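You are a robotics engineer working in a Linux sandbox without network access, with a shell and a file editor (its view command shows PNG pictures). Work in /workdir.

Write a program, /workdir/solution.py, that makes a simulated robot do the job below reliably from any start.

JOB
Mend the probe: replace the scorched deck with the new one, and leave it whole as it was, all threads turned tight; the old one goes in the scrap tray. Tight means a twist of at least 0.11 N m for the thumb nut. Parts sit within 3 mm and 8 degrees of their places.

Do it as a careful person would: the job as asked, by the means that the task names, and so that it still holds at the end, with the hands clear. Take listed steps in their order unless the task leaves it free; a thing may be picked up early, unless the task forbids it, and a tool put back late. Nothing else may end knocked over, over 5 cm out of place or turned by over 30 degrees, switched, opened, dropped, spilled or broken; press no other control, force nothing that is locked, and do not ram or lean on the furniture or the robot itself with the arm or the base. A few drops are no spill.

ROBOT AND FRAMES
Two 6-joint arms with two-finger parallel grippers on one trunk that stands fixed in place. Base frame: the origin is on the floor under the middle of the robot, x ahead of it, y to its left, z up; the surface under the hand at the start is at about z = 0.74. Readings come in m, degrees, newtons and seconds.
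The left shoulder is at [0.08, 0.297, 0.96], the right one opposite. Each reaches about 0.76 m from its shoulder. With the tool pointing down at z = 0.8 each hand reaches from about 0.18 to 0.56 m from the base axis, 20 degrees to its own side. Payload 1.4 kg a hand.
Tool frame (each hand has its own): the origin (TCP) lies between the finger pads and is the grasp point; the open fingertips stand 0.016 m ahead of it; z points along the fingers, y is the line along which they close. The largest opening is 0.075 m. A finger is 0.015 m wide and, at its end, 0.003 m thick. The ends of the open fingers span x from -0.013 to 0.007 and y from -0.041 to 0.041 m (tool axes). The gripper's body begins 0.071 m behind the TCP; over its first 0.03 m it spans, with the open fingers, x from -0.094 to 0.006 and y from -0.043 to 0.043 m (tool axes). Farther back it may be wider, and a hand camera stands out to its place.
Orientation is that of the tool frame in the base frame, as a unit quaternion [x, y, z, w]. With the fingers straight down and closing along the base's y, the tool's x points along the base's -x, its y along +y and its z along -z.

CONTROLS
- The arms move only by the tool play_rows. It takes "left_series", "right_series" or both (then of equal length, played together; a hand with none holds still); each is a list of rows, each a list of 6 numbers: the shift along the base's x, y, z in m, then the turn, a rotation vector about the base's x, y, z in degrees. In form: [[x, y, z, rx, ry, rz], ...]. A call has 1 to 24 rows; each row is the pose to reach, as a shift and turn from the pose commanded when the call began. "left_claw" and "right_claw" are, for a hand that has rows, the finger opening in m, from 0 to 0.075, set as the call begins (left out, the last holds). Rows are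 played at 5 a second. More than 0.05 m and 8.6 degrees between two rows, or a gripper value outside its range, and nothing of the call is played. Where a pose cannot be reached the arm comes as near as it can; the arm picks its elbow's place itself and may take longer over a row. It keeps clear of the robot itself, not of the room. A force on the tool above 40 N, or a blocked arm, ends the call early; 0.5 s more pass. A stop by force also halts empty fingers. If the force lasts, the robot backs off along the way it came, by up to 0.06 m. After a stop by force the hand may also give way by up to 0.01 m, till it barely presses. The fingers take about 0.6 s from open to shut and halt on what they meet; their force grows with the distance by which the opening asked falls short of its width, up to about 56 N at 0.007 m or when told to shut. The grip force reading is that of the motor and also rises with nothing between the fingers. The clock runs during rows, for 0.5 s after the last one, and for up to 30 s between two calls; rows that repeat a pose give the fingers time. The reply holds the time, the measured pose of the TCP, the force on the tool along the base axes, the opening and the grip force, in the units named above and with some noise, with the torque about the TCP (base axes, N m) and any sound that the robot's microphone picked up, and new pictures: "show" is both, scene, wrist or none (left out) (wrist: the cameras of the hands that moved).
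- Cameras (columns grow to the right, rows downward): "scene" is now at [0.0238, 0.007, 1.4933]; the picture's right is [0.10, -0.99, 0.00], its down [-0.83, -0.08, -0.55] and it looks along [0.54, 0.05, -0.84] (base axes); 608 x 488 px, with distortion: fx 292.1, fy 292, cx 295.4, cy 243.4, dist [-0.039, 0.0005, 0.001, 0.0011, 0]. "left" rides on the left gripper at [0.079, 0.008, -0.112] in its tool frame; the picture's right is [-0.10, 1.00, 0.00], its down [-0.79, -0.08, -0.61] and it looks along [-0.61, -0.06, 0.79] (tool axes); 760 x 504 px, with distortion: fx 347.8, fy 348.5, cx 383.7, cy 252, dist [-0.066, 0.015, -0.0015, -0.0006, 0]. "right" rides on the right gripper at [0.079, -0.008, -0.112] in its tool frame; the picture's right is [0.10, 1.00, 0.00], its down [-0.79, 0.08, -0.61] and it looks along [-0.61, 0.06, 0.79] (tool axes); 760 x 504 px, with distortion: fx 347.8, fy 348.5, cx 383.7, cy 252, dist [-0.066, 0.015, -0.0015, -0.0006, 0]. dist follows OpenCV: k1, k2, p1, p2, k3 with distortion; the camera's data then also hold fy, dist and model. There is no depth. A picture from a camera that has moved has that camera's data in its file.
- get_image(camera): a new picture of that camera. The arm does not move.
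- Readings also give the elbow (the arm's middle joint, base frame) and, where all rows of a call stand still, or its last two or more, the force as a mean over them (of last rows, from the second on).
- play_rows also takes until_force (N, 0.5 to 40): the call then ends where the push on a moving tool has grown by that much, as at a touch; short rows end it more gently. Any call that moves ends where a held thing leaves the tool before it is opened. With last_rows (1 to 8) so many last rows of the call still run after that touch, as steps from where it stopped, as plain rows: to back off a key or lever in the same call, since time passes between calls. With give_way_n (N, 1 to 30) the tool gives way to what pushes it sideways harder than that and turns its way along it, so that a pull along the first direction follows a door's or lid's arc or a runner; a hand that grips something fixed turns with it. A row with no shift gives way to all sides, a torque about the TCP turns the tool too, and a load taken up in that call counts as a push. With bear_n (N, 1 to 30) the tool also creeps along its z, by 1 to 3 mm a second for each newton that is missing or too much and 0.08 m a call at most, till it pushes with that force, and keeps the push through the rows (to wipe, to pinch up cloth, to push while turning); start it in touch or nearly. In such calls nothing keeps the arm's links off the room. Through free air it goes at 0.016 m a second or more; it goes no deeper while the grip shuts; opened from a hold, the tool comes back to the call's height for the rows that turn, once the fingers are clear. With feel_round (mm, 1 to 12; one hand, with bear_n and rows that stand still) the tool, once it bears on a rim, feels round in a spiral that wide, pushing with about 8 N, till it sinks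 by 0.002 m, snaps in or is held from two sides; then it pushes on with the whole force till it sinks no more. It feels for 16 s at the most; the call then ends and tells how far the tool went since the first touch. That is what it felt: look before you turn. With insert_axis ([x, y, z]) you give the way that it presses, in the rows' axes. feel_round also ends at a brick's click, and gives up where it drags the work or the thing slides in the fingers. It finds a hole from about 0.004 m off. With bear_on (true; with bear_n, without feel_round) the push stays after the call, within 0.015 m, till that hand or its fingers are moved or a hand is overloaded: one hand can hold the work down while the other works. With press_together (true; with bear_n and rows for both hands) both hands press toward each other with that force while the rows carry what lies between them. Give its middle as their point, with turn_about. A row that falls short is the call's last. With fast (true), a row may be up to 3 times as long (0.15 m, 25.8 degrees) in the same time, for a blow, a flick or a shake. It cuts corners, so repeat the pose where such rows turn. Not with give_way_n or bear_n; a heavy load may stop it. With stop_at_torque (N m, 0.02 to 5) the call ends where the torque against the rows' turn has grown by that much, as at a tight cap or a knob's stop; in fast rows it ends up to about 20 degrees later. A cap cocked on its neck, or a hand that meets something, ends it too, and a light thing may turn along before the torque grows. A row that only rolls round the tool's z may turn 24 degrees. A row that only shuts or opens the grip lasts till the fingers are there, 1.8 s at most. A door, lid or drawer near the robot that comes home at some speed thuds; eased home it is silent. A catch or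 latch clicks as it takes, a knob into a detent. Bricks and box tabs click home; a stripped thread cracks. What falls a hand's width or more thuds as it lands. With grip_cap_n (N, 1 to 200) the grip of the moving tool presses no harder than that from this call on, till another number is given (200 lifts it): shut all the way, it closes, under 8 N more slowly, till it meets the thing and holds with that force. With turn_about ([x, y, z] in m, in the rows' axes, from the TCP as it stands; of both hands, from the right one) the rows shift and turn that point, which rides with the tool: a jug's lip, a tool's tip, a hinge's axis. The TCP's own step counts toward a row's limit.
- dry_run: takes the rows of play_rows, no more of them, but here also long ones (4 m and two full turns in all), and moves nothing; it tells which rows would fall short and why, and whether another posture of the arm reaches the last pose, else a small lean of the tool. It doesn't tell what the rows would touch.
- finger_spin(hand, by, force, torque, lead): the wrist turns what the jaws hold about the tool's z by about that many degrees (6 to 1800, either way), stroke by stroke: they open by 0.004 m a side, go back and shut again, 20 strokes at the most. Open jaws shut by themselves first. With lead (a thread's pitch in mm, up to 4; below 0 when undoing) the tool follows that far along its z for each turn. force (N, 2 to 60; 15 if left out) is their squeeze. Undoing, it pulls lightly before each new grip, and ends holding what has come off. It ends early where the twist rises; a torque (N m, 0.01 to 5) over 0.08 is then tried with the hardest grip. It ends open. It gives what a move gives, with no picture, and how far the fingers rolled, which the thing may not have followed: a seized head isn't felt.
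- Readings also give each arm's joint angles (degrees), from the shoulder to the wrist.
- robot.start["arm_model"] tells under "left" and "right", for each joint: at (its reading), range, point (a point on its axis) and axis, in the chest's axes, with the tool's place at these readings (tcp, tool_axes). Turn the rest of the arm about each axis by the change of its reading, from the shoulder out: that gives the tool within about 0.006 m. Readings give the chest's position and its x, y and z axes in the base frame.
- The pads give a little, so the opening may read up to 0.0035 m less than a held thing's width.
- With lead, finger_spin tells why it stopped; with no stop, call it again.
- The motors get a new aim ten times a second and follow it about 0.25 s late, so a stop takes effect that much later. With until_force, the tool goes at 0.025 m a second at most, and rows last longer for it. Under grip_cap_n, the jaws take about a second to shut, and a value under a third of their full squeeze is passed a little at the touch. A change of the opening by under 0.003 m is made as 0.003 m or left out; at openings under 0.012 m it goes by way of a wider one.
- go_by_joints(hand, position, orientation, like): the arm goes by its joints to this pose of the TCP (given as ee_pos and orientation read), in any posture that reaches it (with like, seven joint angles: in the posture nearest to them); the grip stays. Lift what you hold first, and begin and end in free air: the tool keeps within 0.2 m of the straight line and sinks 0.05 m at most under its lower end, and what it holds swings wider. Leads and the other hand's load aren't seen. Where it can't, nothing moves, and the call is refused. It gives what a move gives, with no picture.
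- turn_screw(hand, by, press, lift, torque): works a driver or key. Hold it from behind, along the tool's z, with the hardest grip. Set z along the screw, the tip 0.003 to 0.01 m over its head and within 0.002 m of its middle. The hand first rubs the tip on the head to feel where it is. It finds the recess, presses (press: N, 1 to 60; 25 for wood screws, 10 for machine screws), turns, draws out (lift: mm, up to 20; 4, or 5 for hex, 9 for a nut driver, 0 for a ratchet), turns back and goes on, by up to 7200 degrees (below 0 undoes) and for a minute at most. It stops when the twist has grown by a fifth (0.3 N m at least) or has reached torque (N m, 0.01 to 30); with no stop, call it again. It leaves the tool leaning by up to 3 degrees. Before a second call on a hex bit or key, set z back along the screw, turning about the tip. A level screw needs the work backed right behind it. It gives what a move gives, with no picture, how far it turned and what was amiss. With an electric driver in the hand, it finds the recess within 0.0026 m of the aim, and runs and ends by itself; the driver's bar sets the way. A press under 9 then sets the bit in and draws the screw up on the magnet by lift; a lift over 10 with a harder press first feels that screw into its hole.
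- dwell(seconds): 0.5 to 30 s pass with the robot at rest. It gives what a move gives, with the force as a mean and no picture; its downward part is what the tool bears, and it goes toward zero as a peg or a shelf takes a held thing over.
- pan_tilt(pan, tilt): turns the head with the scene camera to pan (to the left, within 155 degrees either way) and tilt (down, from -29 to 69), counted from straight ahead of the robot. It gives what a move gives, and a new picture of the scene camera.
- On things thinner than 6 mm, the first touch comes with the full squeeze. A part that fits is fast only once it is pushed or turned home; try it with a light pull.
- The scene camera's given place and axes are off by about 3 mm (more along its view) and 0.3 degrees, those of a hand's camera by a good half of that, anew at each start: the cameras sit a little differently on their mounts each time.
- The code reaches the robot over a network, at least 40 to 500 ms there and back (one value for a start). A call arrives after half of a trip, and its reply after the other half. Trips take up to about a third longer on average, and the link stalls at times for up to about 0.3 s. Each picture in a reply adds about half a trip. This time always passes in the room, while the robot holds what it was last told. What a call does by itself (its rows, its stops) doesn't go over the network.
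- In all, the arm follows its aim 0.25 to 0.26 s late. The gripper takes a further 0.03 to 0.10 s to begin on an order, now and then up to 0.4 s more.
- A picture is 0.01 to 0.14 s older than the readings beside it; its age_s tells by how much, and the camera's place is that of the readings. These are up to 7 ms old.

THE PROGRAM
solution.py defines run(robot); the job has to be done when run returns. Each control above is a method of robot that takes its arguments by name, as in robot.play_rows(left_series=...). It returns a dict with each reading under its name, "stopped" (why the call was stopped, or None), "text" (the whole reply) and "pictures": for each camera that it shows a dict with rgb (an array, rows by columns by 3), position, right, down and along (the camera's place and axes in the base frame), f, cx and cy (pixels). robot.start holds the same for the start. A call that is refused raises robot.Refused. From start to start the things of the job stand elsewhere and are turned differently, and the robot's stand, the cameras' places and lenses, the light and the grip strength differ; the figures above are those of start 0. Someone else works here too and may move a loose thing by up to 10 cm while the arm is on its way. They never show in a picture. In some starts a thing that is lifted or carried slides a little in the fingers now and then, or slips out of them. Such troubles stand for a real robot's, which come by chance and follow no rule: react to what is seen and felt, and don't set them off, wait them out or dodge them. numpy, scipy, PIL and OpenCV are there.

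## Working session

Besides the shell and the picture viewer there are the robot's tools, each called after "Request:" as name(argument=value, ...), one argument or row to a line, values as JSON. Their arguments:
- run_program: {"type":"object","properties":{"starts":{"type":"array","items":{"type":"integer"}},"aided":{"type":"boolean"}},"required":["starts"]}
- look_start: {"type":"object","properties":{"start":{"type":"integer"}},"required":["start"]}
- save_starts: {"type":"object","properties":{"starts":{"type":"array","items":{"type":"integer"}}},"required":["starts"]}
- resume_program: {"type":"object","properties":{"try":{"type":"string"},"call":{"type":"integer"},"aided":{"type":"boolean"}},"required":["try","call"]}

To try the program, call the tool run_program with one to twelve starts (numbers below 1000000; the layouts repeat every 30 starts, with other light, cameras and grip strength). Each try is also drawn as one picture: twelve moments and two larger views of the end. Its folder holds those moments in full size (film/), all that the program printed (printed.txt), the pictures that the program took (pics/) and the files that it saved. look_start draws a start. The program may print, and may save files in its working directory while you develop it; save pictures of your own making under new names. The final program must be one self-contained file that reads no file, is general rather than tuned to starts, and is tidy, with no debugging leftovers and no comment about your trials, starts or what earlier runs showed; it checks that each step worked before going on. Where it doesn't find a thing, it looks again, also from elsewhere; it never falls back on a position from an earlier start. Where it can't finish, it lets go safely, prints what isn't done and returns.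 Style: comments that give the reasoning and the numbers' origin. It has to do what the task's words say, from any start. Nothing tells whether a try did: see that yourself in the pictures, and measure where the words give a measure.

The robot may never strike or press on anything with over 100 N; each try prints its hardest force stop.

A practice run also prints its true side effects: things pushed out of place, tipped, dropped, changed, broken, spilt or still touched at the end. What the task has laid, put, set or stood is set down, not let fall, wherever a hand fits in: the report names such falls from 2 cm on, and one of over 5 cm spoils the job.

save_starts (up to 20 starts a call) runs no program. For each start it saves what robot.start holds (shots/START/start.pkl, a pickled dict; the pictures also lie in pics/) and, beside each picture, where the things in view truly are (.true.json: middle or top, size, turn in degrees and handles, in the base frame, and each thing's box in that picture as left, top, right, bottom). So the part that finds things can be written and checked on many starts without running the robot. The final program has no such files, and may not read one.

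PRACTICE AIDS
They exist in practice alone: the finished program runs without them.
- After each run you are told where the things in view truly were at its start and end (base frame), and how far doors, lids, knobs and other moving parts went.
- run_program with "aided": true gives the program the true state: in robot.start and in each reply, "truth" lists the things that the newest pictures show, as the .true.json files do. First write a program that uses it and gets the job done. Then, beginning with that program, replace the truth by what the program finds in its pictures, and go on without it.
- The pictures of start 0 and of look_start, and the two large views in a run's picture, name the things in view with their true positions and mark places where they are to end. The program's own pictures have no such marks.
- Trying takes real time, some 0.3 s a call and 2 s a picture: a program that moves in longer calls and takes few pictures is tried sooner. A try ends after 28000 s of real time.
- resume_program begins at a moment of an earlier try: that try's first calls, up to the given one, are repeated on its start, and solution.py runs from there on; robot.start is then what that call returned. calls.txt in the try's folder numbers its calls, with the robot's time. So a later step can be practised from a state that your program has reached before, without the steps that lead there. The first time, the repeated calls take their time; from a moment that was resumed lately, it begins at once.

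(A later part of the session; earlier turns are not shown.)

View /workdir/runs/064_start2056/film.png

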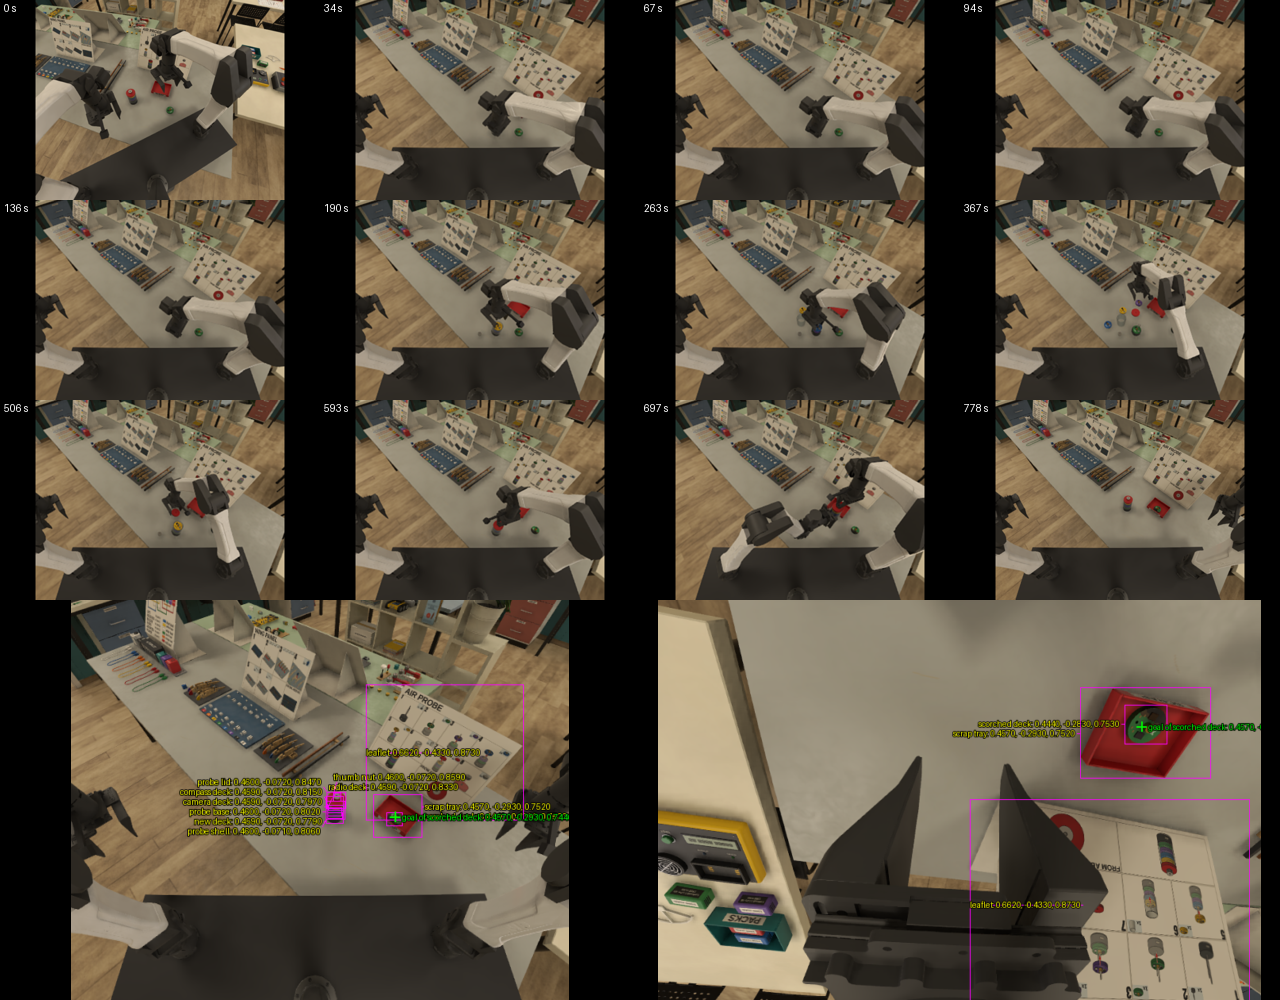

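Request:
run_program(
  starts=[2062,2063,2064,2065,2066,2067,2068,2069,2070,2071],
)

```text
start 2062: the program ran to its end; ended at 808 s after 425 calls; force stops 0; side effects: none; picture: runs/065_start2062/film.png
truly, at the start (base frame, m): probe base middle [0.542, 0.239, 0.802], turned -20.0 degrees; new deck middle [0.456, 0.063, 0.749], turned 37.0 degrees; camera deck middle [0.542, 0.239, 0.797], turned -20.0 degrees; compass deck middle [0.542, 0.239, 0.815], turned -20.0 degrees; radio deck middle [0.542, 0.239, 0.833], turned -20.0 degrees; probe shell middle [0.542, 0.239, 0.806], turned -20.0 degrees; probe lid middle [0.542, 0.239, 0.847], turned -20.0 degrees; thumb nut middle [0.542, 0.239, 0.859], turned -20.0 degrees; scorched deck middle [0.542, 0.239, 0.779], turned -20.0 degrees; scrap tray top [0.65, -0.04, 0.744], turned -90.0 degrees; servo rib middle [0.568, 0.544, 0.761], turned -90.0 degrees; main spar middle [0.64, 0.447, 0.759], turned 0.0 degrees; rear spar middle [0.64, 0.483, 0.758], turned 0.0 degrees; wing rib middle [0.567, 0.597, 0.76], turned -90.0 degrees; spar rest middle [0.64, 0.465, 0.747], turned 0.0 degrees; rib holder middle [0.572, 0.605, 0.748], turned -90.0 degrees
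truly, at the end (base frame, m): probe base middle [0.544, 0.233, 0.802], turned -19.0 degrees; new deck middle [0.544, 0.233, 0.779], turned -20.0 degrees; camera deck middle [0.544, 0.233, 0.797], turned -20.0 degrees; compass deck middle [0.544, 0.233, 0.815], turned -20.0 degrees; radio deck middle [0.544, 0.233, 0.833], turned -20.0 degrees; probe shell middle [0.544, 0.233, 0.806], turned -20.0 degrees; probe lid middle [0.545, 0.233, 0.847], turned -19.0 degrees; thumb nut middle [0.544, 0.233, 0.859], turned 20.0 degrees; scorched deck middle [0.65, -0.039, 0.753], turned -97.0 degrees; scrap tray top [0.65, -0.04, 0.744], turned -90.0 degrees; servo rib middle [0.568, 0.544, 0.761], turned -90.0 degrees; wing rib middle [0.567, 0.597, 0.76], turned -90.0 degrees; wing rib middle [0.572, 0.634, 0.762], turned -90.0 degrees; rib holder middle [0.572, 0.605, 0.748], turned -90.0 degrees; rear spar middle [0.64, 0.483, 0.758], turned 0.0 degrees; wing rib middle [0.564, 0.671, 0.759], turned -90.0 degrees
The nut has taken a twist of 0.22 N m.
Done: the new deck is in, the nut is tight and the scorched deck is in the tray.

start 2063: the program ran to its end; ended at 931 s after 463 calls; force stops 0; side effects: none; picture: runs/065_start2063/film.png
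truly, at the start (base frame, m): probe base middle [0.405, 0.195, 0.802], turned -71.0 degrees; new deck middle [0.509, 0.053, 0.749], turned 18.0 degrees; camera deck middle [0.405, 0.195, 0.797], turned -71.0 degrees; compass deck middle [0.405, 0.195, 0.815], turned -71.0 degrees; radio deck middle [0.405, 0.195, 0.833], turned -71.0 degrees; probe shell middle [0.405, 0.195, 0.806], turned -71.0 degrees; probe lid middle [0.405, 0.195, 0.847], turned -71.0 degrees; thumb nut middle [0.405, 0.195, 0.859], turned -71.0 degrees; scorched deck middle [0.405, 0.195, 0.779], turned -71.0 degrees; scrap tray top [0.452, 0.331, 0.744], turned 78.0 degrees; scrap tray middle [0.452, 0.331, 0.752], turned 78.0 degrees; main spar middle [0.54, 0.547, 0.759], turned 0.0 degrees
truly, at the end (base frame, m): probe base middle [0.405, 0.194, 0.802], turned -72.0 degrees; new deck middle [0.405, 0.194, 0.779], turned -71.0 degrees; camera deck middle [0.404, 0.194, 0.797], turned -72.0 degrees; compass deck middle [0.405, 0.194, 0.815], turned -72.0 degrees; radio deck middle [0.405, 0.194, 0.833], turned -71.0 degrees; probe shell middle [0.405, 0.194, 0.806], turned -72.0 degrees; probe lid middle [0.405, 0.194, 0.847], turned -72.0 degrees; thumb nut middle [0.405, 0.194, 0.859], turned 127.0 degrees; scorched deck middle [0.439, 0.336, 0.753], turned -55.0 degrees; scrap tray top [0.453, 0.334, 0.744], turned 78.0 degrees; scrap tray middle [0.453, 0.334, 0.752], turned 78.0 degrees; main spar middle [0.54, 0.547, 0.759], turned 0.0 degrees; servo rib middle [0.468, 0.644, 0.761], turned -90.0 degrees; rear spar middle [0.54, 0.583, 0.758], turned 0.0 degrees; wing rib middle [0.467, 0.697, 0.76], turned -90.0 degrees; spar rest middle [0.54, 0.565, 0.747], turned 0.0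 degrees
The nut has taken a twist of 0.20 N m.
Done: the new deck is in, the nut is tight and the scorched deck is in the tray.

start 2064: the program ran to its end; ended at 748 s after 404 calls; force stops 0; side effects: none; picture: runs/065_start2064/film.png
truly, at the start (base frame, m): probe base middle [0.553, 0.206, 0.802], turned -108.0 degrees; new deck middle [0.381, 0.178, 0.749], turned 1.0 degrees; camera deck middle [0.553, 0.206, 0.797], turned -108.0 degrees; compass deck middle [0.553, 0.206, 0.815], turned -108.0 degrees; radio deck middle [0.553, 0.206, 0.833], turned -108.0 degrees; probe shell middle [0.553, 0.206, 0.806], turned -108.0 degrees; probe lid middle [0.553, 0.206, 0.847], turned -108.0 degrees; thumb nut middle [0.553, 0.206, 0.859], turned -108.0 degrees; scorched deck middle [0.553, 0.206, 0.779], turned -108.0 degrees; scrap tray top [0.347, 0.053, 0.744], turned -108.0 degrees; scrap tray middle [0.347, 0.053, 0.752], turned -108.0 degrees; main spar middle [0.54, 0.497, 0.759], turned 0.0 degrees; rear spar middle [0.54, 0.533, 0.758], turned 0.0 degrees; spar rest middle [0.54, 0.515, 0.747], turned 0.0 degrees; servo rib middle [0.468, 0.594, 0.761], turned -90.0 degrees
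truly, at the end (base frame, m): probe base middle [0.557, 0.201, 0.802], turned -114.0 degrees; new deck middle [0.557, 0.201, 0.779], turned -114.0 degrees; camera deck middle [0.557, 0.201, 0.797], turned -115.0 degrees; compass deck middle [0.557, 0.201, 0.815], turned -114.0 degrees; radio deck middle [0.557, 0.201, 0.833], turned -116.0 degrees; probe shell middle [0.557, 0.201, 0.806], turned -114.0 degrees; probe lid middle [0.558, 0.201, 0.847], turned -115.0 degrees; thumb nut middle [0.557, 0.201, 0.859], turned 77.0 degrees; scorched deck middle [0.33, 0.058, 0.753], turned -175.0 degrees; scrap tray top [0.347, 0.052, 0.744], turned -107.0 degrees; servo rib middle [0.468, 0.594, 0.761], turned -90.0 degrees; rear spar middle [0.54, 0.533, 0.758], turned 0.0 degrees; main spar middle [0.54, 0.497, 0.759], turned 0.0 degrees; wing rib middle [0.467, 0.647, 0.76], turned -90.0 degrees; spar rest middle [0.54, 0.515, 0.747], turned 0.0 degrees; wing rib middle [0.472, 0.684, 0.762], turned -90.0 degrees
The nut has taken a twist of 0.21 N m.
Done: the new deck is in, the nut is tight and the scorched deck is in the tray.

start 2065: the program ran to its end; ended at 780 s after 390 calls; force stops 0; side effects: none; picture: runs/065_start2065/film.png
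truly, at the start (base frame, m): probe base middle [0.569, 0.271, 0.802], turned -76.0 degrees; new deck middle [0.313, 0.093, 0.749], turned -15.0 degrees; camera deck middle [0.569, 0.271, 0.797], turned -76.0 degrees; compass deck middle [0.569, 0.271, 0.815], turned -76.0 degrees; radio deck middle [0.569, 0.271, 0.833], turned -76.0 degrees; probe shell middle [0.569, 0.271, 0.806], turned -76.0 degrees; probe lid middle [0.569, 0.271, 0.847], turned -76.0 degrees; thumb nut middle [0.569, 0.271, 0.859], turned -76.0 degrees; scorched deck middle [0.569, 0.271, 0.779], turned -76.0 degrees; scrap tray top [0.55, 0.06, 0.744], turned -90.0 degrees; main spar middle [0.54, 0.547, 0.759], turned 0.0 degrees; scrap tray middle [0.55, 0.06, 0.752], turned -90.0 degrees; rear spar middle [0.54, 0.583, 0.758], turned 0.0 degrees; spar rest middle [0.54, 0.565, 0.747], turned 0.0 degrees; servo rib middle [0.468, 0.644, 0.761], turned -90.0 degrees; wing rib middle [0.467, 0.697, 0.76], turned -90.0 degrees
truly, at the end (base frame, m): probe base middle [0.575, 0.276, 0.802], turned -77.0 degrees; new deck middle [0.576, 0.275, 0.779], turned -77.0 degrees; camera deck middle [0.576, 0.275, 0.797], turned -77.0 degrees; compass deck middle [0.576, 0.275, 0.815], turned -78.0 degrees; radio deck middle [0.576, 0.275, 0.833], turned -77.0 degrees; probe shell middle [0.575, 0.275, 0.806], turned -77.0 degrees; probe lid middle [0.575, 0.276, 0.847], turned -77.0 degrees; thumb nut middle [0.575, 0.276, 0.859], turned -20.0 degrees; scorched deck middle [0.543, 0.061, 0.753], turned -70.0 degrees; scrap tray top [0.55, 0.06, 0.744], turned -90.0 degrees; main spar middle [0.54, 0.547, 0.759], turned 0.0 degrees; servo rib middle [0.468, 0.644, 0.761], turned -90.0 degrees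; rear spar middle [0.54, 0.583, 0.758], turned 0.0 degrees; wing rib middle [0.467, 0.697, 0.76], turned -90.0 degrees; spar rest middle [0.54, 0.565, 0.747], turned 0.0 degrees; rib holder middle [0.472, 0.705, 0.748], turned -90.0 degrees
The nut has taken a twist of 0.21 N m.
Done: the new deck is in, the nut is tight and the scorched deck is in the tray.

start 2066: the program ran to its end; ended at 809 s after 426 calls; force stops 0; side effects: none; picture: runs/065_start2066/film.png
truly, at the start (base frame, m): probe base middle [0.373, 0.215, 0.802], turned -48.0 degrees; new deck middle [0.322, 0.053, 0.749], turned -10.0 degrees; camera deck middle [0.373, 0.215, 0.797], turned -48.0 degrees; compass deck middle [0.373, 0.215, 0.815], turned -48.0 degrees; radio deck middle [0.373, 0.215, 0.833], turned -48.0 degrees; probe shell middle [0.373, 0.215, 0.806], turned -48.0 degrees; probe lid middle [0.373, 0.215, 0.847], turned -48.0 degrees; thumb nut middle [0.373, 0.215, 0.859], turned -48.0 degrees; scorched deck middle [0.373, 0.215, 0.779], turned -48.0 degrees; scrap tray top [0.55, 0.01, 0.744], turned -90.0 degrees; main spar middle [0.54, 0.497, 0.759], turned 0.0 degrees; rear spar middle [0.54, 0.533, 0.758], turned 0.0 degrees; scrap tray middle [0.55, 0.01, 0.752], turned -90.0 degrees; servo rib middle [0.468, 0.594, 0.761], turned -90.0 degrees; spar rest middle [0.54, 0.515, 0.747], turned 0.0 degrees; wing rib middle [0.467, 0.647, 0.76], turned -90.0 degrees
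truly, at the end (base frame, m): probe base middle [0.374, 0.214, 0.802], turned -46.0 degrees; new deck middle [0.374, 0.214, 0.779], turned -45.0 degrees; camera deck middle [0.374, 0.214, 0.797], turned -45.0 degrees; compass deck middle [0.374, 0.214, 0.815], turned -45.0 degrees; radio deck middle [0.374, 0.214, 0.833], turned -46.0 degrees; probe shell middle [0.374, 0.214, 0.806], turned -48.0 degrees; probe lid middle [0.374, 0.214, 0.847], turned -42.0 degrees; thumb nut middle [0.374, 0.214, 0.859], turned -150.0 degrees; scorched deck middle [0.548, 0.011, 0.753], turned -58.0 degrees; scrap tray top [0.55, 0.008, 0.744], turned -90.0 degrees; servo rib middle [0.468, 0.594, 0.761], turned -90.0 degrees; rear spar middle [0.54, 0.533, 0.758], turned 0.0 degrees; main spar middle [0.54, 0.497, 0.759], turned 0.0 degrees; wing rib middle [0.467, 0.647, 0.76], turned -90.0 degrees; wing rib middle [0.472, 0.684, 0.762], turned -90.0 degrees; rib holder middle [0.472, 0.655, 0.748], turned -90.0 degrees
The nut has taken a twist of 0.20 N m.
Done: the new deck is in, the nut is tight and the scorched deck is in the tray.

start 2067: the program ran to its end; ended at 909 s after 462 calls; force stops 0; side effects: none; picture: runs/065_start2067/film.png
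truly, at the start (base frame, m): probe base middle [0.534, 0.213, 0.802], turned -139.0 degrees; new deck middle [0.544, 0.075, 0.749], turned 122.0 degrees; camera deck middle [0.534, 0.213, 0.797], turned -139.0 degrees; compass deck middle [0.534, 0.213, 0.815], turned -139.0 degrees; radio deck middle [0.534, 0.213, 0.833], turned -139.0 degrees; probe shell middle [0.534, 0.213, 0.806], turned -139.0 degrees; probe lid middle [0.534, 0.213, 0.847], turned -139.0 degrees; thumb nut middle [0.534, 0.213, 0.859], turned -139.0 degrees; scorched deck middle [0.534, 0.213, 0.779], turned -139.0 degrees; scrap tray top [0.343, 0.076, 0.744], turned 165.0 degrees; scrap tray middle [0.343, 0.076, 0.752], turned 165.0 degrees; main spar middle [0.54, 0.447, 0.759], turned 0.0 degrees; rear spar middle [0.54, 0.483, 0.758], turned 0.0 degrees; spar rest middle [0.54, 0.465, 0.747], turned 0.0 degrees; servo rib middle [0.468, 0.544, 0.761], turned -90.0 degrees; wing rib middle [0.467, 0.597, 0.76], turned -90.0 degrees
truly, at the end (base frame, m): probe base middle [0.537, 0.225, 0.802], turned -138.0 degrees; new deck middle [0.536, 0.224, 0.779], turned -137.0 degrees; camera deck middle [0.537, 0.224, 0.797], turned -135.0 degrees; compass deck middle [0.537, 0.224, 0.815], turned -138.0 degrees; radio deck middle [0.537, 0.224, 0.833], turned -138.0 degrees; probe shell middle [0.536, 0.225, 0.806], turned -138.0 degrees; probe lid middle [0.537, 0.225, 0.847], turned -140.0 degrees; thumb nut middle [0.537, 0.225, 0.859], turned -155.0 degrees; scorched deck middle [0.344, 0.086, 0.753], turned 150.0 degrees; scrap tray top [0.343, 0.076, 0.744], turned 165.0 degrees; servo rib middle [0.468, 0.544, 0.761], turned -90.0 degrees; wing rib middle [0.467, 0.597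, 0.76], turned -90.0 degrees; rear spar middle [0.54, 0.483, 0.758], turned 0.0 degrees; wing rib middle [0.472, 0.634, 0.762], turned -90.0 degrees; main spar middle [0.54, 0.447, 0.759], turned 0.0 degrees; rib holder middle [0.472, 0.605, 0.748], turned -90.0 degrees
The nut has taken a twist of 0.22 N m.
Done: the new deck is in, the nut is tight and the scorched deck is in the tray.

start 2068: the program ran to its end; ended at 793 s after 450 calls; force stops 0; side effects: none; picture: runs/065_start2068/film.png
truly, at the start (base frame, m): probe base middle [0.39, 0.191, 0.802], turned -32.0 degrees; new deck middle [0.441, 0.282, 0.749], turned 14.0 degrees; camera deck middle [0.39, 0.191, 0.797], turned -32.0 degrees; compass deck middle [0.39, 0.191, 0.815], turned -32.0 degrees; radio deck middle [0.39, 0.191, 0.833], turned -32.0 degrees; probe shell middle [0.39, 0.191, 0.806], turned -32.0 degrees; probe lid middle [0.39, 0.191, 0.847], turned -32.0 degrees; thumb nut middle [0.39, 0.191, 0.859], turned -32.0 degrees; scorched deck middle [0.39, 0.191, 0.779], turned -32.0 degrees; scrap tray top [0.55, 0.01, 0.744], turned -90.0 degrees; scrap tray middle [0.55, 0.01, 0.752], turned -90.0 degrees; main spar middle [0.54, 0.497, 0.759], turned 0.0 degrees; rear spar middle [0.54, 0.533, 0.758], turned 0.0 degrees; spar rest middle [0.54, 0.515, 0.747], turned 0.0 degrees; servo rib middle [0.468, 0.594, 0.761], turned -90.0 degrees
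truly, at the end (base frame, m): probe base middle [0.39, 0.191, 0.802], turned -30.0 degrees; new deck middle [0.39, 0.191, 0.779], turned -31.0 degrees; camera deck middle [0.39, 0.191, 0.797], turned -31.0 degrees; compass deck middle [0.39, 0.191, 0.815], turned -31.0 degrees; radio deck middle [0.39, 0.191, 0.833], turned -31.0 degrees; probe shell middle [0.39, 0.191, 0.806], turned -32.0 degrees; probe lid middle [0.391, 0.191, 0.847], turned -33.0 degrees; thumb nut middle [0.39, 0.191, 0.859], turned -75.0 degrees; scorched deck middle [0.552, 0.01, 0.753], turned -5.0 degrees; scrap tray top [0.55, 0.01, 0.744], turned -90.0 degrees; servo rib middle [0.468, 0.594, 0.761], turned -90.0 degrees; rear spar middle [0.54, 0.533, 0.758], turned 0.0 degrees; main spar middle [0.54, 0.497, 0.759], turned 0.0 degrees; wing rib middle [0.467, 0.647, 0.76], turned -90.0 degrees; spar rest middle [0.54, 0.515, 0.747], turned 0.0 degrees; rib holder middle [0.472, 0.655, 0.748], turned -90.0 degrees
The nut has taken a twist of 0.21 N m.
Done: the new deck is in, the nut is tight and the scorched deck is in the tray.

start 2069: the program ran to its end; ended at 935 s after 451 calls; force stops 0; side effects: none; picture: runs/065_start2069/film.png
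truly, at the start (base frame, m): probe base middle [0.473, 0.291, 0.802], turned -21.0 degrees; new deck middle [0.451, 0.208, 0.749], turned 77.0 degrees; camera deck middle [0.473, 0.291, 0.797], turned -21.0 degrees; compass deck middle [0.473, 0.291, 0.815], turned -21.0 degrees; radio deck middle [0.473, 0.291, 0.833], turned -21.0 degrees; probe shell middle [0.473, 0.291, 0.806], turned -21.0 degrees; probe lid middle [0.473, 0.291, 0.847], turned -21.0 degrees; thumb nut middle [0.473, 0.291, 0.859], turned -21.0 degrees; scorched deck middle [0.473, 0.291, 0.779], turned -21.0 degrees; scrap tray top [0.446, 0.038, 0.744], turned -177.0 degrees; scrap tray middle [0.446, 0.038, 0.752], turned -177.0 degrees; main spar middle [0.59, 0.547, 0.759], turned 0.0 degrees; rear spar middle [0.59, 0.583, 0.758], turned 0.0 degrees; servo rib middle [0.518, 0.644, 0.761], turned -90.0 degrees; spar rest middle [0.59, 0.565, 0.747], turned 0.0 degrees; wing rib middle [0.517, 0.697, 0.76], turned -90.0 degrees
truly, at the end (base frame, m): probe base middle [0.475, 0.288, 0.802], turned -22.0 degrees; new deck middle [0.475, 0.289, 0.779], turned -21.0 degrees; camera deck middle [0.475, 0.289, 0.797], turned -21.0 degrees; compass deck middle [0.475, 0.289, 0.815], turned -22.0 degrees; radio deck middle [0.475, 0.289, 0.833], turned -22.0 degrees; probe shell middle [0.475, 0.289, 0.806], turned -21.0 degrees; probe lid middle [0.475, 0.288, 0.847], turned -21.0 degrees; thumb nut middle [0.475, 0.288, 0.859], turned 63.0 degrees; scorched deck middle [0.446, 0.041, 0.753], turned -100.0 degrees; scrap tray top [0.446, 0.038, 0.744], turned -177.0 degrees; servo rib middle [0.518, 0.644, 0.761], turned -90.0 degrees; main spar middle [0.59, 0.547, 0.759], turned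 0.0 degrees; rear spar middle [0.59, 0.583, 0.758], turned 0.0 degrees; wing rib middle [0.517, 0.697, 0.76], turned -90.0 degrees; spar rest middle [0.59, 0.565, 0.747], turned 0.0 degrees; rib holder middle [0.522, 0.705, 0.748], turned -90.0 degrees
The nut has taken a twist of 0.21 N m.
Done: the new deck is in, the nut is tight and the scorched deck is in the tray.

start 2070: the program ran to its end; ended at 990 s after 452 calls; force stops 0; side effects: none; picture: runs/065_start2070/film.png
truly, at the start (base frame, m): probe base middle [0.528, 0.15, 0.802], turned -118.0 degrees; new deck middle [0.526, -0.16, 0.749], turned 144.0 degrees; camera deck middle [0.528, 0.15, 0.797], turned -118.0 degrees; compass deck middle [0.528, 0.15, 0.815], turned -118.0 degrees; radio deck middle [0.528, 0.15, 0.833], turned -118.0 degrees; probe shell middle [0.528, 0.15, 0.806], turned -118.0 degrees; probe lid middle [0.528, 0.15, 0.847], turned -118.0 degrees; thumb nut middle [0.528, 0.15, 0.859], turned -118.0 degrees; scorched deck middle [0.528, 0.15, 0.779], turned -118.0 degrees; scrap tray top [0.446, 0.022, 0.744], turned 11.0 degrees; scrap tray middle [0.446, 0.022, 0.752], turned 11.0 degrees; main spar middle [0.64, 0.397, 0.759], turned 0.0 degrees; rear spar middle [0.64, 0.433, 0.758], turned 0.0 degrees; servo rib middle [0.568, 0.494, 0.761], turned -90.0 degrees; spar rest middle [0.64, 0.415, 0.747], turned 0.0 degrees
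truly, at the end (base frame, m): probe base middle [0.532, 0.157, 0.802], turned -118.0 degrees; new deck middle [0.532, 0.157, 0.779], turned -118.0 degrees; camera deck middle [0.532, 0.156, 0.797], turned -115.0 degrees; compass deck middle [0.532, 0.157, 0.815], turned -119.0 degrees; radio deck middle [0.532, 0.157, 0.833], turned -119.0 degrees; probe shell middle [0.532, 0.156, 0.806], turned -120.0 degrees; probe lid middle [0.532, 0.156, 0.847], turned -119.0 degrees; thumb nut middle [0.532, 0.157, 0.859], turned 82.0 degrees; scorched deck middle [0.441, 0.036, 0.753], turned -177.0 degrees; scrap tray top [0.444, 0.022, 0.744], turned 11.0 degrees; servo rib middle [0.568, 0.494, 0.761], turned -90.0 degrees; wing rib middle [0.567, 0.547, 0.76], turned -90.0 degrees; wing rib middle [0.572, 0.584, 0.762], turned -90.0 degrees; wing rib middle [0.564, 0.621, 0.759], turned -90.0 degrees; rib holder middle [0.572, 0.555, 0.748], turned -90.0 degrees; rear spar middle [0.64, 0.433, 0.758], turned 0.0 degrees
The nut has taken a twist of 0.20 N m.
Trouble: the left arm was stopped: stopped in row 3 (left hand): the held thing left the tool; the commanded pose is now the measured one
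Done: the new deck is in, the nut is tight and the scorched deck is in the tray.

start 2071: the program ran to its end; ended at 773 s after 407 calls; force stops 0; side effects: none; picture: runs/065_start2071/film.png
truly, at the start (base frame, m): probe base middle [0.52, 0.193, 0.802], turned -100.0 degrees; new deck middle [0.492, 0.113, 0.749], turned 103.0 degrees; camera deck middle [0.52, 0.193, 0.797], turned -100.0 degrees; compass deck middle [0.52, 0.193, 0.815], turned -100.0 degrees; radio deck middle [0.52, 0.193, 0.833], turned -100.0 degrees; probe shell middle [0.52, 0.193, 0.806], turned -100.0 degrees; probe lid middle [0.52, 0.193, 0.847], turned -100.0 degrees; thumb nut middle [0.52, 0.193, 0.859], turned -100.0 degrees; scorched deck middle [0.52, 0.193, 0.779], turned -100.0 degrees; scrap tray top [0.55, -0.04, 0.744], turned -90.0 degrees; scrap tray middle [0.55, -0.04, 0.752], turned -90.0 degrees; main spar middle [0.54, 0.447, 0.759], turned 0.0 degrees; rear spar middle [0.54, 0.483, 0.758], turned 0.0 degrees; spar rest middle [0.54, 0.465, 0.747], turned 0.0 degrees; servo rib middle [0.468, 0.544, 0.761], turned -90.0 degrees
truly, at the end (base frame, m): probe base middle [0.515, 0.195, 0.802], turned -101.0 degrees; new deck middle [0.514, 0.195, 0.779], turned -101.0 degrees; camera deck middle [0.515, 0.194, 0.797], turned -99.0 degrees; compass deck middle [0.514, 0.195, 0.815], turned -99.0 degrees; radio deck middle [0.514, 0.195, 0.833], turned -100.0 degrees; probe shell middle [0.514, 0.194, 0.806], turned -101.0 degrees; probe lid middle [0.514, 0.195, 0.847], turned -102.0 degrees; thumb nut middle [0.515, 0.195, 0.859], turned -115.0 degrees; scorched deck middle [0.547, -0.041, 0.753], turned -168.0 degrees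; scrap tray top [0.55, -0.04, 0.744], turned -90.0 degrees; servo rib middle [0.468, 0.544, 0.761], turned -90.0 degrees; wing rib middle [0.467, 0.597, 0.76], turned -90.0 degrees; rear spar middle [0.54, 0.483, 0.758], turned 0.0 degrees; wing rib middle [0.472, 0.634, 0.762], turned -90.0 degrees; main spar middle [0.54, 0.447, 0.759], turned 0.0 degrees; rib holder middle [0.472, 0.605, 0.748], turned -90.0 degrees
Trouble: the left arm was stopped: stopped in row 10 (left hand): the held thing left the tool; the commanded pose is now the measured one
Trouble: the left arm was stopped: stopped in row 15 (left hand): the held thing left the tool; the commanded pose is now the measured one
The nut has taken a twist of 0.22 N m.
Done: the new deck is in, the nut is tight and the scorched deck is in the tray.
```

```bash
cd /workdir && cmp solution.py dev/release_064.py && cmp solution.py runs/065_start2071/solution.py && echo "solution.py is the tried release"; ls -d runs/06[5-9]* | tr '\n' ' '
```

```text
solution.py is the tried release
runs/065_start2062 runs/065_start2063 runs/065_start2064 runs/065_start2065 runs/065_start2066 runs/065_start2067 runs/065_start2068 runs/065_start2069 runs/065_start2070 runs/065_start2071 
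```

Request:
run_program(
  starts=[2072,2073,2074,2075,2076,2077,2078,2079,2080,2084],
)

```text
start 2072: the program ran to its end; ended at 799 s after 419 calls; force stops 0; side effects: none; picture: runs/066_start2072/film.png
truly, at the start (base frame, m): probe base middle [0.448, 0.146, 0.802], turned -61.0 degrees; new deck middle [0.73, 0.268, 0.749], turned -3.0 degrees; camera deck middle [0.448, 0.146, 0.797], turned -61.0 degrees; compass deck middle [0.448, 0.146, 0.815], turned -61.0 degrees; radio deck middle [0.448, 0.146, 0.833], turned -61.0 degrees; probe shell middle [0.448, 0.146, 0.806], turned -61.0 degrees; probe lid middle [0.448, 0.146, 0.847], turned -61.0 degrees; thumb nut middle [0.448, 0.146, 0.859], turned -61.0 degrees; scorched deck middle [0.448, 0.146, 0.779], turned -61.0 degrees; scrap tray top [0.697, 0.062, 0.744], turned 48.0 degrees
truly, at the end (base frame, m): probe base middle [0.45, 0.146, 0.802], turned -61.0 degrees; new deck middle [0.45, 0.145, 0.779], turned -61.0 degrees; camera deck middle [0.45, 0.146, 0.797], turned -62.0 degrees; compass deck middle [0.45, 0.145, 0.815], turned -62.0 degrees; radio deck middle [0.45, 0.146, 0.833], turned -61.0 degrees; probe shell middle [0.45, 0.145, 0.806], turned -61.0 degrees; probe lid middle [0.451, 0.145, 0.847], turned -61.0 degrees; thumb nut middle [0.45, 0.146, 0.859], turned 150.0 degrees; scorched deck middle [0.699, 0.085, 0.753], turned -90.0 degrees; scrap tray top [0.697, 0.062, 0.744], turned 48.0 degrees
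The nut has taken a twist of 0.20 N m.
Done: the new deck is in, the nut is tight and the scorched deck is in the tray.

start 2073: the program ran to its end; ended at 953 s after 510 calls; force stops 0; side effects: none; picture: runs/066_start2073/film.png
truly, at the start (base frame, m): probe base middle [0.484, 0.186, 0.802], turned -134.0 degrees; new deck middle [0.36, -0.079, 0.749], turned 55.0 degrees; camera deck middle [0.484, 0.186, 0.797], turned -134.0 degrees; compass deck middle [0.484, 0.186, 0.815], turned -134.0 degrees; radio deck middle [0.484, 0.186, 0.833], turned -134.0 degrees; probe shell middle [0.484, 0.186, 0.806], turned -134.0 degrees; probe lid middle [0.484, 0.186, 0.847], turned -134.0 degrees; thumb nut middle [0.484, 0.186, 0.859], turned -134.0 degrees; scorched deck middle [0.484, 0.186, 0.779], turned -134.0 degrees; scrap tray top [0.55, -0.09, 0.744], turned -90.0 degrees; scrap tray middle [0.55, -0.09, 0.752], turned -90.0 degrees; main spar middle [0.54, 0.397, 0.759], turned 0.0 degrees; rear spar middle [0.54, 0.433, 0.758], turned 0.0 degrees; spar rest middle [0.54, 0.415, 0.747], turned 0.0 degrees; servo rib middle [0.468, 0.494, 0.761], turned -90.0 degrees; wing rib middle [0.467, 0.547, 0.76], turned -90.0 degrees
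truly, at the end (base frame, m): probe base middle [0.484, 0.182, 0.802], turned -134.0 degrees; new deck middle [0.484, 0.182, 0.779], turned -133.0 degrees; camera deck middle [0.484, 0.182, 0.797], turned -132.0 degrees; compass deck middle [0.484, 0.182, 0.815], turned -132.0 degrees; radio deck middle [0.484, 0.182, 0.833], turned -136.0 degrees; probe shell middle [0.484, 0.182, 0.806], turned -101.0 degrees; probe lid middle [0.484, 0.182, 0.847], turned -136.0 degrees; thumb nut middle [0.484, 0.182, 0.859], turned 94.0 degrees; scorched deck middle [0.549, -0.089, 0.753], turned 156.0 degrees; scrap tray top [0.55, -0.09, 0.744], turned -90.0 degrees; servo rib middle [0.468, 0.494, 0.761], turned -90.0 degrees; wing rib middle [0.467, 0.547, 0.76], turned -90.0 degrees; wing rib middle [0.472, 0.584, 0.762], turned -90.0 degrees; rib holder middle [0.472, 0.555, 0.748], turned -90.0 degrees; wing rib middle [0.464, 0.621, 0.759], turned -90.0 degrees; rear spar middle [0.54, 0.433, 0.758], turned 0.0 degrees
Trouble: the left arm was stopped: stopped in row 13 (left hand): the held thing left the tool; the commanded pose is now the measured one
Trouble: the left arm was stopped: stopped in row 6 (left hand): the held thing left the tool; the commanded pose is now the measured one
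Trouble: the left arm was stopped: stopped in row 8 (left hand): the held thing left the tool; the commanded pose is now the measured one
Trouble: the left arm was stopped: stopped in row 24 (left hand): the held thing left the tool; the commanded pose is now the measured one
The nut has taken a twist of 0.20 N m.
Done: the new deck is in, the nut is tight and the scorched deck is in the tray.

start 2074: the program ran to its end; ended at 783 s after 416 calls; force stops 0; side effects: none; picture: runs/066_start2074/film.png
truly, at the start (base frame, m): probe base middle [0.494, 0.092, 0.802], turned -41.0 degrees; new deck middle [0.502, 0.2, 0.749], turned -144.0 degrees; camera deck middle [0.494, 0.092, 0.797], turned -41.0 degrees; compass deck middle [0.494, 0.092, 0.815], turned -41.0 degrees; radio deck middle [0.494, 0.092, 0.833], turned -41.0 degrees; probe shell middle [0.494, 0.092, 0.806], turned -41.0 degrees; probe lid middle [0.494, 0.092, 0.847], turned -41.0 degrees; thumb nut middle [0.494, 0.092, 0.859], turned -41.0 degrees; scorched deck middle [0.494, 0.092, 0.779], turned -41.0 degrees; scrap tray top [0.46, -0.069, 0.744], turned -82.0 degrees; scrap tray middle [0.46, -0.069, 0.752], turned -82.0 degrees
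truly, at the end (base frame, m): probe base middle [0.501, 0.091, 0.802], turned -40.0 degrees; new deck middle [0.501, 0.091, 0.779], turned -41.0 degrees; camera deck middle [0.501, 0.091, 0.797], turned -40.0 degrees; compass deck middle [0.501, 0.091, 0.815], turned -40.0 degrees; radio deck middle [0.501, 0.091, 0.833], turned -41.0 degrees; probe shell middle [0.501, 0.091, 0.806], turned -40.0 degrees; probe lid middle [0.501, 0.091, 0.847], turned -41.0 degrees; thumb nut middle [0.501, 0.091, 0.859], turned 169.0 degrees; scorched deck middle [0.442, -0.071, 0.753], turned -109.0 degrees; scrap tray top [0.459, -0.067, 0.744], turned -82.0 degrees; servo rib middle [0.568, 0.494, 0.761], turned -90.0 degrees; wing rib middle [0.567, 0.547, 0.76], turned -90.0 degrees; wing rib middle [0.571, 0.584, 0.762], turned -90.0 degrees; wing rib middle [0.563, 0.621, 0.759], turned -90.0 degrees; rib holder middle [0.572, 0.555, 0.748], turned -90.0 degrees; rear spar middle [0.64, 0.433, 0.758], turned 0.0 degrees
The nut has taken a twist of 0.23 N m.
Done: the new deck is in, the nut is tight and the scorched deck is in the tray.

start 2075: the program ran to its end; ended at 865 s after 460 calls; force stops 0; side effects: none; picture: runs/066_start2075/film.png
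truly, at the start (base frame, m): probe base middle [0.532, 0.266, 0.802], turned -140.0 degrees; new deck middle [0.679, 0.249, 0.749], turned -4.0 degrees; camera deck middle [0.532, 0.266, 0.797], turned -140.0 degrees; compass deck middle [0.532, 0.266, 0.815], turned -140.0 degrees; radio deck middle [0.532, 0.266, 0.833], turned -140.0 degrees; probe shell middle [0.532, 0.266, 0.806], turned -140.0 degrees; probe lid middle [0.532, 0.266, 0.847], turned -140.0 degrees; thumb nut middle [0.532, 0.266, 0.859], turned -140.0 degrees; scorched deck middle [0.532, 0.266, 0.779], turned -140.0 degrees; scrap tray top [0.7, 0.06, 0.744], turned -90.0 degrees
truly, at the end (base frame, m): probe base middle [0.53, 0.27, 0.802], turned -140.0 degrees; new deck middle [0.529, 0.27, 0.779], turned -141.0 degrees; camera deck middle [0.529, 0.27, 0.797], turned -141.0 degrees; compass deck middle [0.529, 0.27, 0.815], turned -140.0 degrees; radio deck middle [0.529, 0.27, 0.833], turned -140.0 degrees; probe shell middle [0.529, 0.27, 0.806], turned -136.0 degrees; probe lid middle [0.529, 0.27, 0.847], turned -142.0 degrees; thumb nut middle [0.53, 0.27, 0.859], turned -168.0 degrees; scorched deck middle [0.684, 0.07, 0.753], turned -128.0 degrees; scrap tray top [0.7, 0.06, 0.744], turned -90.0 degrees
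The nut has taken a twist of 0.23 N m.
Done: the new deck is in, the nut is tight and the scorched deck is in the tray.

start 2076: the program ran to its end; ended at 951 s after 413 calls; force stops 0; side effects: wing rear tipped; wing rear was pushed out of place; picture: runs/066_start2076/film.png
truly, at the start (base frame, m): probe base middle [0.56, 0.239, 0.802], turned -124.0 degrees; new deck middle [0.502, 0.102, 0.749], turned 161.0 degrees; camera deck middle [0.56, 0.239, 0.797], turned -124.0 degrees; compass deck middle [0.56, 0.239, 0.815], turned -124.0 degrees; radio deck middle [0.56, 0.239, 0.833], turned -124.0 degrees; probe shell middle [0.56, 0.239, 0.806], turned -124.0 degrees; probe lid middle [0.56, 0.239, 0.847], turned -124.0 degrees; thumb nut middle [0.56, 0.239, 0.859], turned -124.0 degrees; scorched deck middle [0.56, 0.239, 0.779], turned -124.0 degrees; scrap tray top [0.467, -0.021, 0.744], turned -148.0 degrees; scrap tray middle [0.467, -0.021, 0.752], turned -148.0 degrees; main spar middle [0.59, 0.447, 0.759], turned 0.0 degrees; rear spar middle [0.59, 0.483, 0.758], turned 0.0 degrees; servo rib middle [0.518, 0.544, 0.761], turned -90.0 degrees; spar rest middle [0.59, 0.465, 0.747], turned 0.0 degrees
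truly, at the end (base frame, m): probe base middle [0.561, 0.233, 0.802], turned -124.0 degrees; new deck middle [0.561, 0.233, 0.779], turned -123.0 degrees; camera deck middle [0.561, 0.233, 0.797], turned -124.0 degrees; compass deck middle [0.561, 0.233, 0.815], turned -124.0 degrees; radio deck middle [0.561, 0.233, 0.833], turned -125.0 degrees; probe shell middle [0.561, 0.233, 0.806], turned -124.0 degrees; probe lid middle [0.562, 0.232, 0.847], turned -125.0 degrees; thumb nut middle [0.561, 0.233, 0.859], turned -150.0 degrees; scorched deck middle [0.465, -0.02, 0.753], turned -170.0 degrees; scrap tray top [0.467, -0.021, 0.744], turned -148.0 degrees; servo rib middle [0.518, 0.544, 0.761], turned -90.0 degrees; wing rib middle [0.517, 0.597, 0.76], turned -90.0 degrees; wing rib middle [0.522, 0.634, 0.762], turned -90.0 degrees; rear spar middle [0.592, 0.479, 0.756], turned 0.0 degrees; rib holder middle [0.522, 0.605, 0.748], turned -90.0 degrees; main spar middle [0.59, 0.447, 0.759], turned 0.0 degrees
The nut has taken a twist of 0.22 N m.
Done: the new deck is in, the nut is tight and the scorched deck is in the tray.

start 2077: the program ran to its end; ended at 921 s after 422 calls; force stops 0; side effects: none; picture: runs/066_start2077/film.png
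truly, at the start (base frame, m): probe base middle [0.454, 0.276, 0.802], turned -84.0 degrees; new deck middle [0.362, 0.147, 0.749], turned -118.0 degrees; camera deck middle [0.455, 0.276, 0.797], turned -84.0 degrees; compass deck middle [0.454, 0.276, 0.815], turned -84.0 degrees; radio deck middle [0.454, 0.276, 0.833], turned -84.0 degrees; probe shell middle [0.454, 0.276, 0.806], turned -84.0 degrees; probe lid middle [0.455, 0.276, 0.847], turned -84.0 degrees; thumb nut middle [0.454, 0.276, 0.859], turned -84.0 degrees; scorched deck middle [0.455, 0.276, 0.779], turned -84.0 degrees; scrap tray top [0.55, 0.06, 0.744], turned -90.0 degrees; main spar middle [0.54, 0.547, 0.759], turned 0.0 degrees; scrap tray middle [0.55, 0.06, 0.752], turned -90.0 degrees; rear spar middle [0.54, 0.583, 0.758], turned 0.0 degrees; spar rest middle [0.54, 0.565, 0.747], turned 0.0 degrees; servo rib middle [0.468, 0.644, 0.761], turned -90.0 degrees; wing rib middle [0.467, 0.697, 0.76], turned -90.0 degrees
truly, at the end (base frame, m): probe base middle [0.457, 0.277, 0.802], turned -89.0 degrees; new deck middle [0.457, 0.276, 0.779], turned -89.0 degrees; camera deck middle [0.457, 0.277, 0.797], turned -89.0 degrees; compass deck middle [0.457, 0.277, 0.815], turned -88.0 degrees; radio deck middle [0.457, 0.277, 0.833], turned -89.0 degrees; probe shell middle [0.457, 0.277, 0.806], turned -89.0 degrees; probe lid middle [0.457, 0.277, 0.847], turned -88.0 degrees; thumb nut middle [0.457, 0.277, 0.859], turned 130.0 degrees; scorched deck middle [0.541, 0.056, 0.753], turned -106.0 degrees; scrap tray top [0.55, 0.057, 0.744], turned -90.0 degrees; main spar middle [0.54, 0.547, 0.759], turned 0.0 degrees; servo rib middle [0.468, 0.644, 0.761], turned -90.0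 degrees; rear spar middle [0.54, 0.583, 0.758], turned 0.0 degrees; wing rib middle [0.467, 0.697, 0.76], turned -90.0 degrees; spar rest middle [0.54, 0.565, 0.747], turned 0.0 degrees; rib holder middle [0.472, 0.705, 0.748], turned -90.0 degrees
The nut has taken a twist of 0.20 N m.
Done: the new deck is in, the nut is tight and the scorched deck is in the tray.

start 2078: the program ran to its end; ended at 863 s after 409 calls; force stops 0; side effects: none; picture: runs/066_start2078/film.png
truly, at the start (base frame, m): probe base middle [0.461, 0.229, 0.802], turned -179.0 degrees; new deck middle [0.301, 0.181, 0.749], turned -120.0 degrees; camera deck middle [0.461, 0.229, 0.797], turned -179.0 degrees; compass deck middle [0.461, 0.229, 0.815], turned -179.0 degrees; radio deck middle [0.461, 0.229, 0.833], turned -179.0 degrees; probe shell middle [0.461, 0.229, 0.806], turned -179.0 degrees; probe lid middle [0.461, 0.229, 0.847], turned -179.0 degrees; thumb nut middle [0.461, 0.229, 0.859], turned -179.0 degrees; scorched deck middle [0.461, 0.229, 0.779], turned -179.0 degrees; scrap tray top [0.585, 0.107, 0.744], turned 88.0 degrees; scrap tray middle [0.585, 0.107, 0.752], turned 88.0 degrees; main spar middle [0.59, 0.497, 0.759], turned 0.0 degrees; rear spar middle [0.59, 0.533, 0.758], turned 0.0 degrees; spar rest middle [0.59, 0.515, 0.747], turned 0.0 degrees
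truly, at the end (base frame, m): probe base middle [0.462, 0.229, 0.802], turned 179.0 degrees; new deck middle [0.463, 0.229, 0.779], turned 179.0 degrees; camera deck middle [0.462, 0.229, 0.797], turned 179.0 degrees; compass deck middle [0.462, 0.229, 0.815], turned 178.0 degrees; radio deck middle [0.462, 0.229, 0.833], turned 179.0 degrees; probe shell middle [0.462, 0.229, 0.806], turned 175.0 degrees; probe lid middle [0.462, 0.229, 0.847], turned 180.0 degrees; thumb nut middle [0.462, 0.229, 0.859], turned 17.0 degrees; scorched deck middle [0.584, 0.109, 0.753], turned 176.0 degrees; scrap tray top [0.585, 0.107, 0.744], turned 88.0 degrees; servo rib middle [0.518, 0.594, 0.761], turned -90.0 degrees; wing rib middle [0.517, 0.647, 0.76], turned -90.0 degrees; rear spar middle [0.59, 0.533, 0.758], turned 0.0 degrees; main spar middle [0.59, 0.497, 0.759], turned 0.0 degrees; wing rib middle [0.522, 0.684, 0.762], turned -90.0 degrees; rib holder middle [0.522, 0.655, 0.748], turned -90.0 degrees
The nut has taken a twist of 0.20 N m.
Done: the new deck is in, the nut is tight and the scorched deck is in the tray.

start 2079: the program ran to its end; ended at 793 s after 425 calls; force stops 0; side effects: none; picture: runs/066_start2079/film.png
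truly, at the start (base frame, m): probe base middle [0.539, 0.153, 0.802], turned -121.0 degrees; new deck middle [0.567, 0.047, 0.749], turned -49.0 degrees; camera deck middle [0.539, 0.153, 0.797], turned -121.0 degrees; compass deck middle [0.539, 0.153, 0.815], turned -121.0 degrees; radio deck middle [0.539, 0.153, 0.833], turned -121.0 degrees; probe shell middle [0.539, 0.153, 0.806], turned -121.0 degrees; probe lid middle [0.539, 0.153, 0.847], turned -121.0 degrees; thumb nut middle [0.539, 0.153, 0.859], turned -121.0 degrees; scorched deck middle [0.539, 0.153, 0.779], turned -121.0 degrees; scrap tray top [0.566, -0.081, 0.744], turned -176.0 degrees; scrap tray middle [0.566, -0.081, 0.752], turned -176.0 degrees
truly, at the end (base frame, m): probe base middle [0.54, 0.148, 0.802], turned -120.0 degrees; new deck middle [0.54, 0.148, 0.779], turned -121.0 degrees; camera deck middle [0.54, 0.148, 0.797], turned -118.0 degrees; compass deck middle [0.54, 0.148, 0.815], turned -119.0 degrees; radio deck middle [0.54, 0.148, 0.833], turned -121.0 degrees; probe shell middle [0.539, 0.148, 0.806], turned -118.0 degrees; probe lid middle [0.54, 0.148, 0.847], turned -121.0 degrees; thumb nut middle [0.54, 0.148, 0.859], turned 89.0 degrees; scorched deck middle [0.566, -0.082, 0.753], turned -158.0 degrees; scrap tray top [0.566, -0.081, 0.744], turned -176.0 degrees; servo rib middle [0.568, 0.494, 0.761], turned -90.0 degrees; wing rib middle [0.567, 0.547, 0.76], turned -90.0 degrees; wing rib middle [0.572, 0.584, 0.762], turned -90.0 degrees; wing rib middle [0.564, 0.621, 0.759], turned -90.0 degrees; rib holder middle [0.572, 0.555, 0.748], turned -90.0 degrees; rear spar middle [0.64, 0.433, 0.758], turned 0.0 degrees
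The nut has taken a twist of 0.19 N m.
Done: the new deck is in, the nut is tight and the scorched deck is in the tray.

start 2080: the program ran to its end; ended at 953 s after 430 calls; force stops 0; side effects: none; picture: runs/066_start2080/film.png
truly, at the start (base frame, m): probe base middle [0.559, 0.286, 0.802], turned -137.0 degrees; new deck middle [0.4, 0.199, 0.749], turned -44.0 degrees; camera deck middle [0.559, 0.286, 0.797], turned -137.0 degrees; compass deck middle [0.559, 0.286, 0.815], turned -137.0 degrees; radio deck middle [0.559, 0.286, 0.833], turned -137.0 degrees; probe shell middle [0.559, 0.286, 0.806], turned -137.0 degrees; probe lid middle [0.559, 0.286, 0.847], turned -137.0 degrees; thumb nut middle [0.559, 0.286, 0.859], turned -137.0 degrees; scorched deck middle [0.559, 0.286, 0.779], turned -137.0 degrees; scrap tray top [0.496, -0.015, 0.744], turned -175.0 degrees; scrap tray middle [0.496, -0.015, 0.752], turned -175.0 degrees; main spar middle [0.59, 0.497, 0.759], turned 0.0 degrees; rear spar middle [0.59, 0.533, 0.758], turned 0.0 degrees
truly, at the end (base frame, m): probe base middle [0.567, 0.286, 0.802], turned -141.0 degrees; new deck middle [0.567, 0.286, 0.779], turned -141.0 degrees; camera deck middle [0.567, 0.286, 0.797], turned -141.0 degrees; compass deck middle [0.567, 0.286, 0.815], turned -141.0 degrees; radio deck middle [0.567, 0.286, 0.833], turned -141.0 degrees; probe shell middle [0.567, 0.287, 0.806], turned -143.0 degrees; probe lid middle [0.568, 0.286, 0.847], turned -143.0 degrees; thumb nut middle [0.567, 0.286, 0.859], turned 42.0 degrees; scorched deck middle [0.495, -0.015, 0.753], turned 135.0 degrees; scrap tray top [0.494, -0.016, 0.744], turned -175.0 degrees; servo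 rib middle [0.518, 0.594, 0.761], turned -90.0 degrees; wing rib middle [0.517, 0.647, 0.76], turned -90.0 degrees; rear spar middle [0.59, 0.533, 0.758], turned 0.0 degrees; main spar middle [0.59, 0.497, 0.759], turned 0.0 degrees; wing rib middle [0.522, 0.684, 0.762], turned -90.0 degrees; rib holder middle [0.522, 0.655, 0.748], turned -90.0 degrees
The nut has taken a twist of 0.20 N m.
Done: the new deck is in, the nut is tight and the scorched deck is in the tray.

start 2084: the program ran to its end; ended at 819 s after 427 calls; force stops 0; side effects: none; picture: runs/066_start2084/film.png
truly, at the start (base frame, m): probe base middle [0.521, 0.164, 0.802], turned -34.0 degrees; new deck middle [0.419, 0.236, 0.749], turned -148.0 degrees; camera deck middle [0.521, 0.164, 0.797], turned -34.0 degrees; compass deck middle [0.521, 0.164, 0.815], turned -34.0 degrees; radio deck middle [0.521, 0.164, 0.833], turned -34.0 degrees; probe shell middle [0.521, 0.164, 0.806], turned -34.0 degrees; probe lid middle [0.521, 0.164, 0.847], turned -34.0 degrees; thumb nut middle [0.521, 0.164, 0.859], turned -34.0 degrees; scorched deck middle [0.521, 0.164, 0.779], turned -34.0 degrees; scrap tray top [0.55, 0.01, 0.744], turned -90.0 degrees; scrap tray middle [0.55, 0.01, 0.752], turned -90.0 degrees; main spar middle [0.54, 0.497, 0.759], turned 0.0 degrees; rear spar middle [0.54, 0.533, 0.758], turned 0.0 degrees
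truly, at the end (base frame, m): probe base middle [0.522, 0.167, 0.802], turned -36.0 degrees; new deck middle [0.522, 0.167, 0.779], turned -37.0 degrees; camera deck middle [0.523, 0.167, 0.797], turned -36.0 degrees; compass deck middle [0.523, 0.167, 0.815], turned -36.0 degrees; radio deck middle [0.523, 0.167, 0.833], turned -36.0 degrees; probe shell middle [0.523, 0.167, 0.806], turned -36.0 degrees; probe lid middle [0.523, 0.166, 0.847], turned -37.0 degrees; thumb nut middle [0.522, 0.167, 0.859], turned -46.0 degrees; scorched deck middle [0.549, 0.01, 0.753], turned -10.0 degrees; scrap tray top [0.55, 0.01, 0.744], turned -90.0 degrees; servo rib middle [0.468, 0.594, 0.761], turned -90.0 degrees; rear spar middle [0.54, 0.533, 0.758], turned 0.0 degrees; main spar middle [0.54, 0.497, 0.759], turned 0.0 degrees; wing rib middle [0.467, 0.647, 0.76], turned -90.0 degrees; wing rib middle [0.472, 0.684, 0.762], turned -90.0 degrees; rib holder middle [0.472, 0.655, 0.748], turned -90.0 degrees
The nut has taken a twist of 0.19 N m.
Done: the new deck is in, the nut is tight and the scorched deck is in the tray.
```

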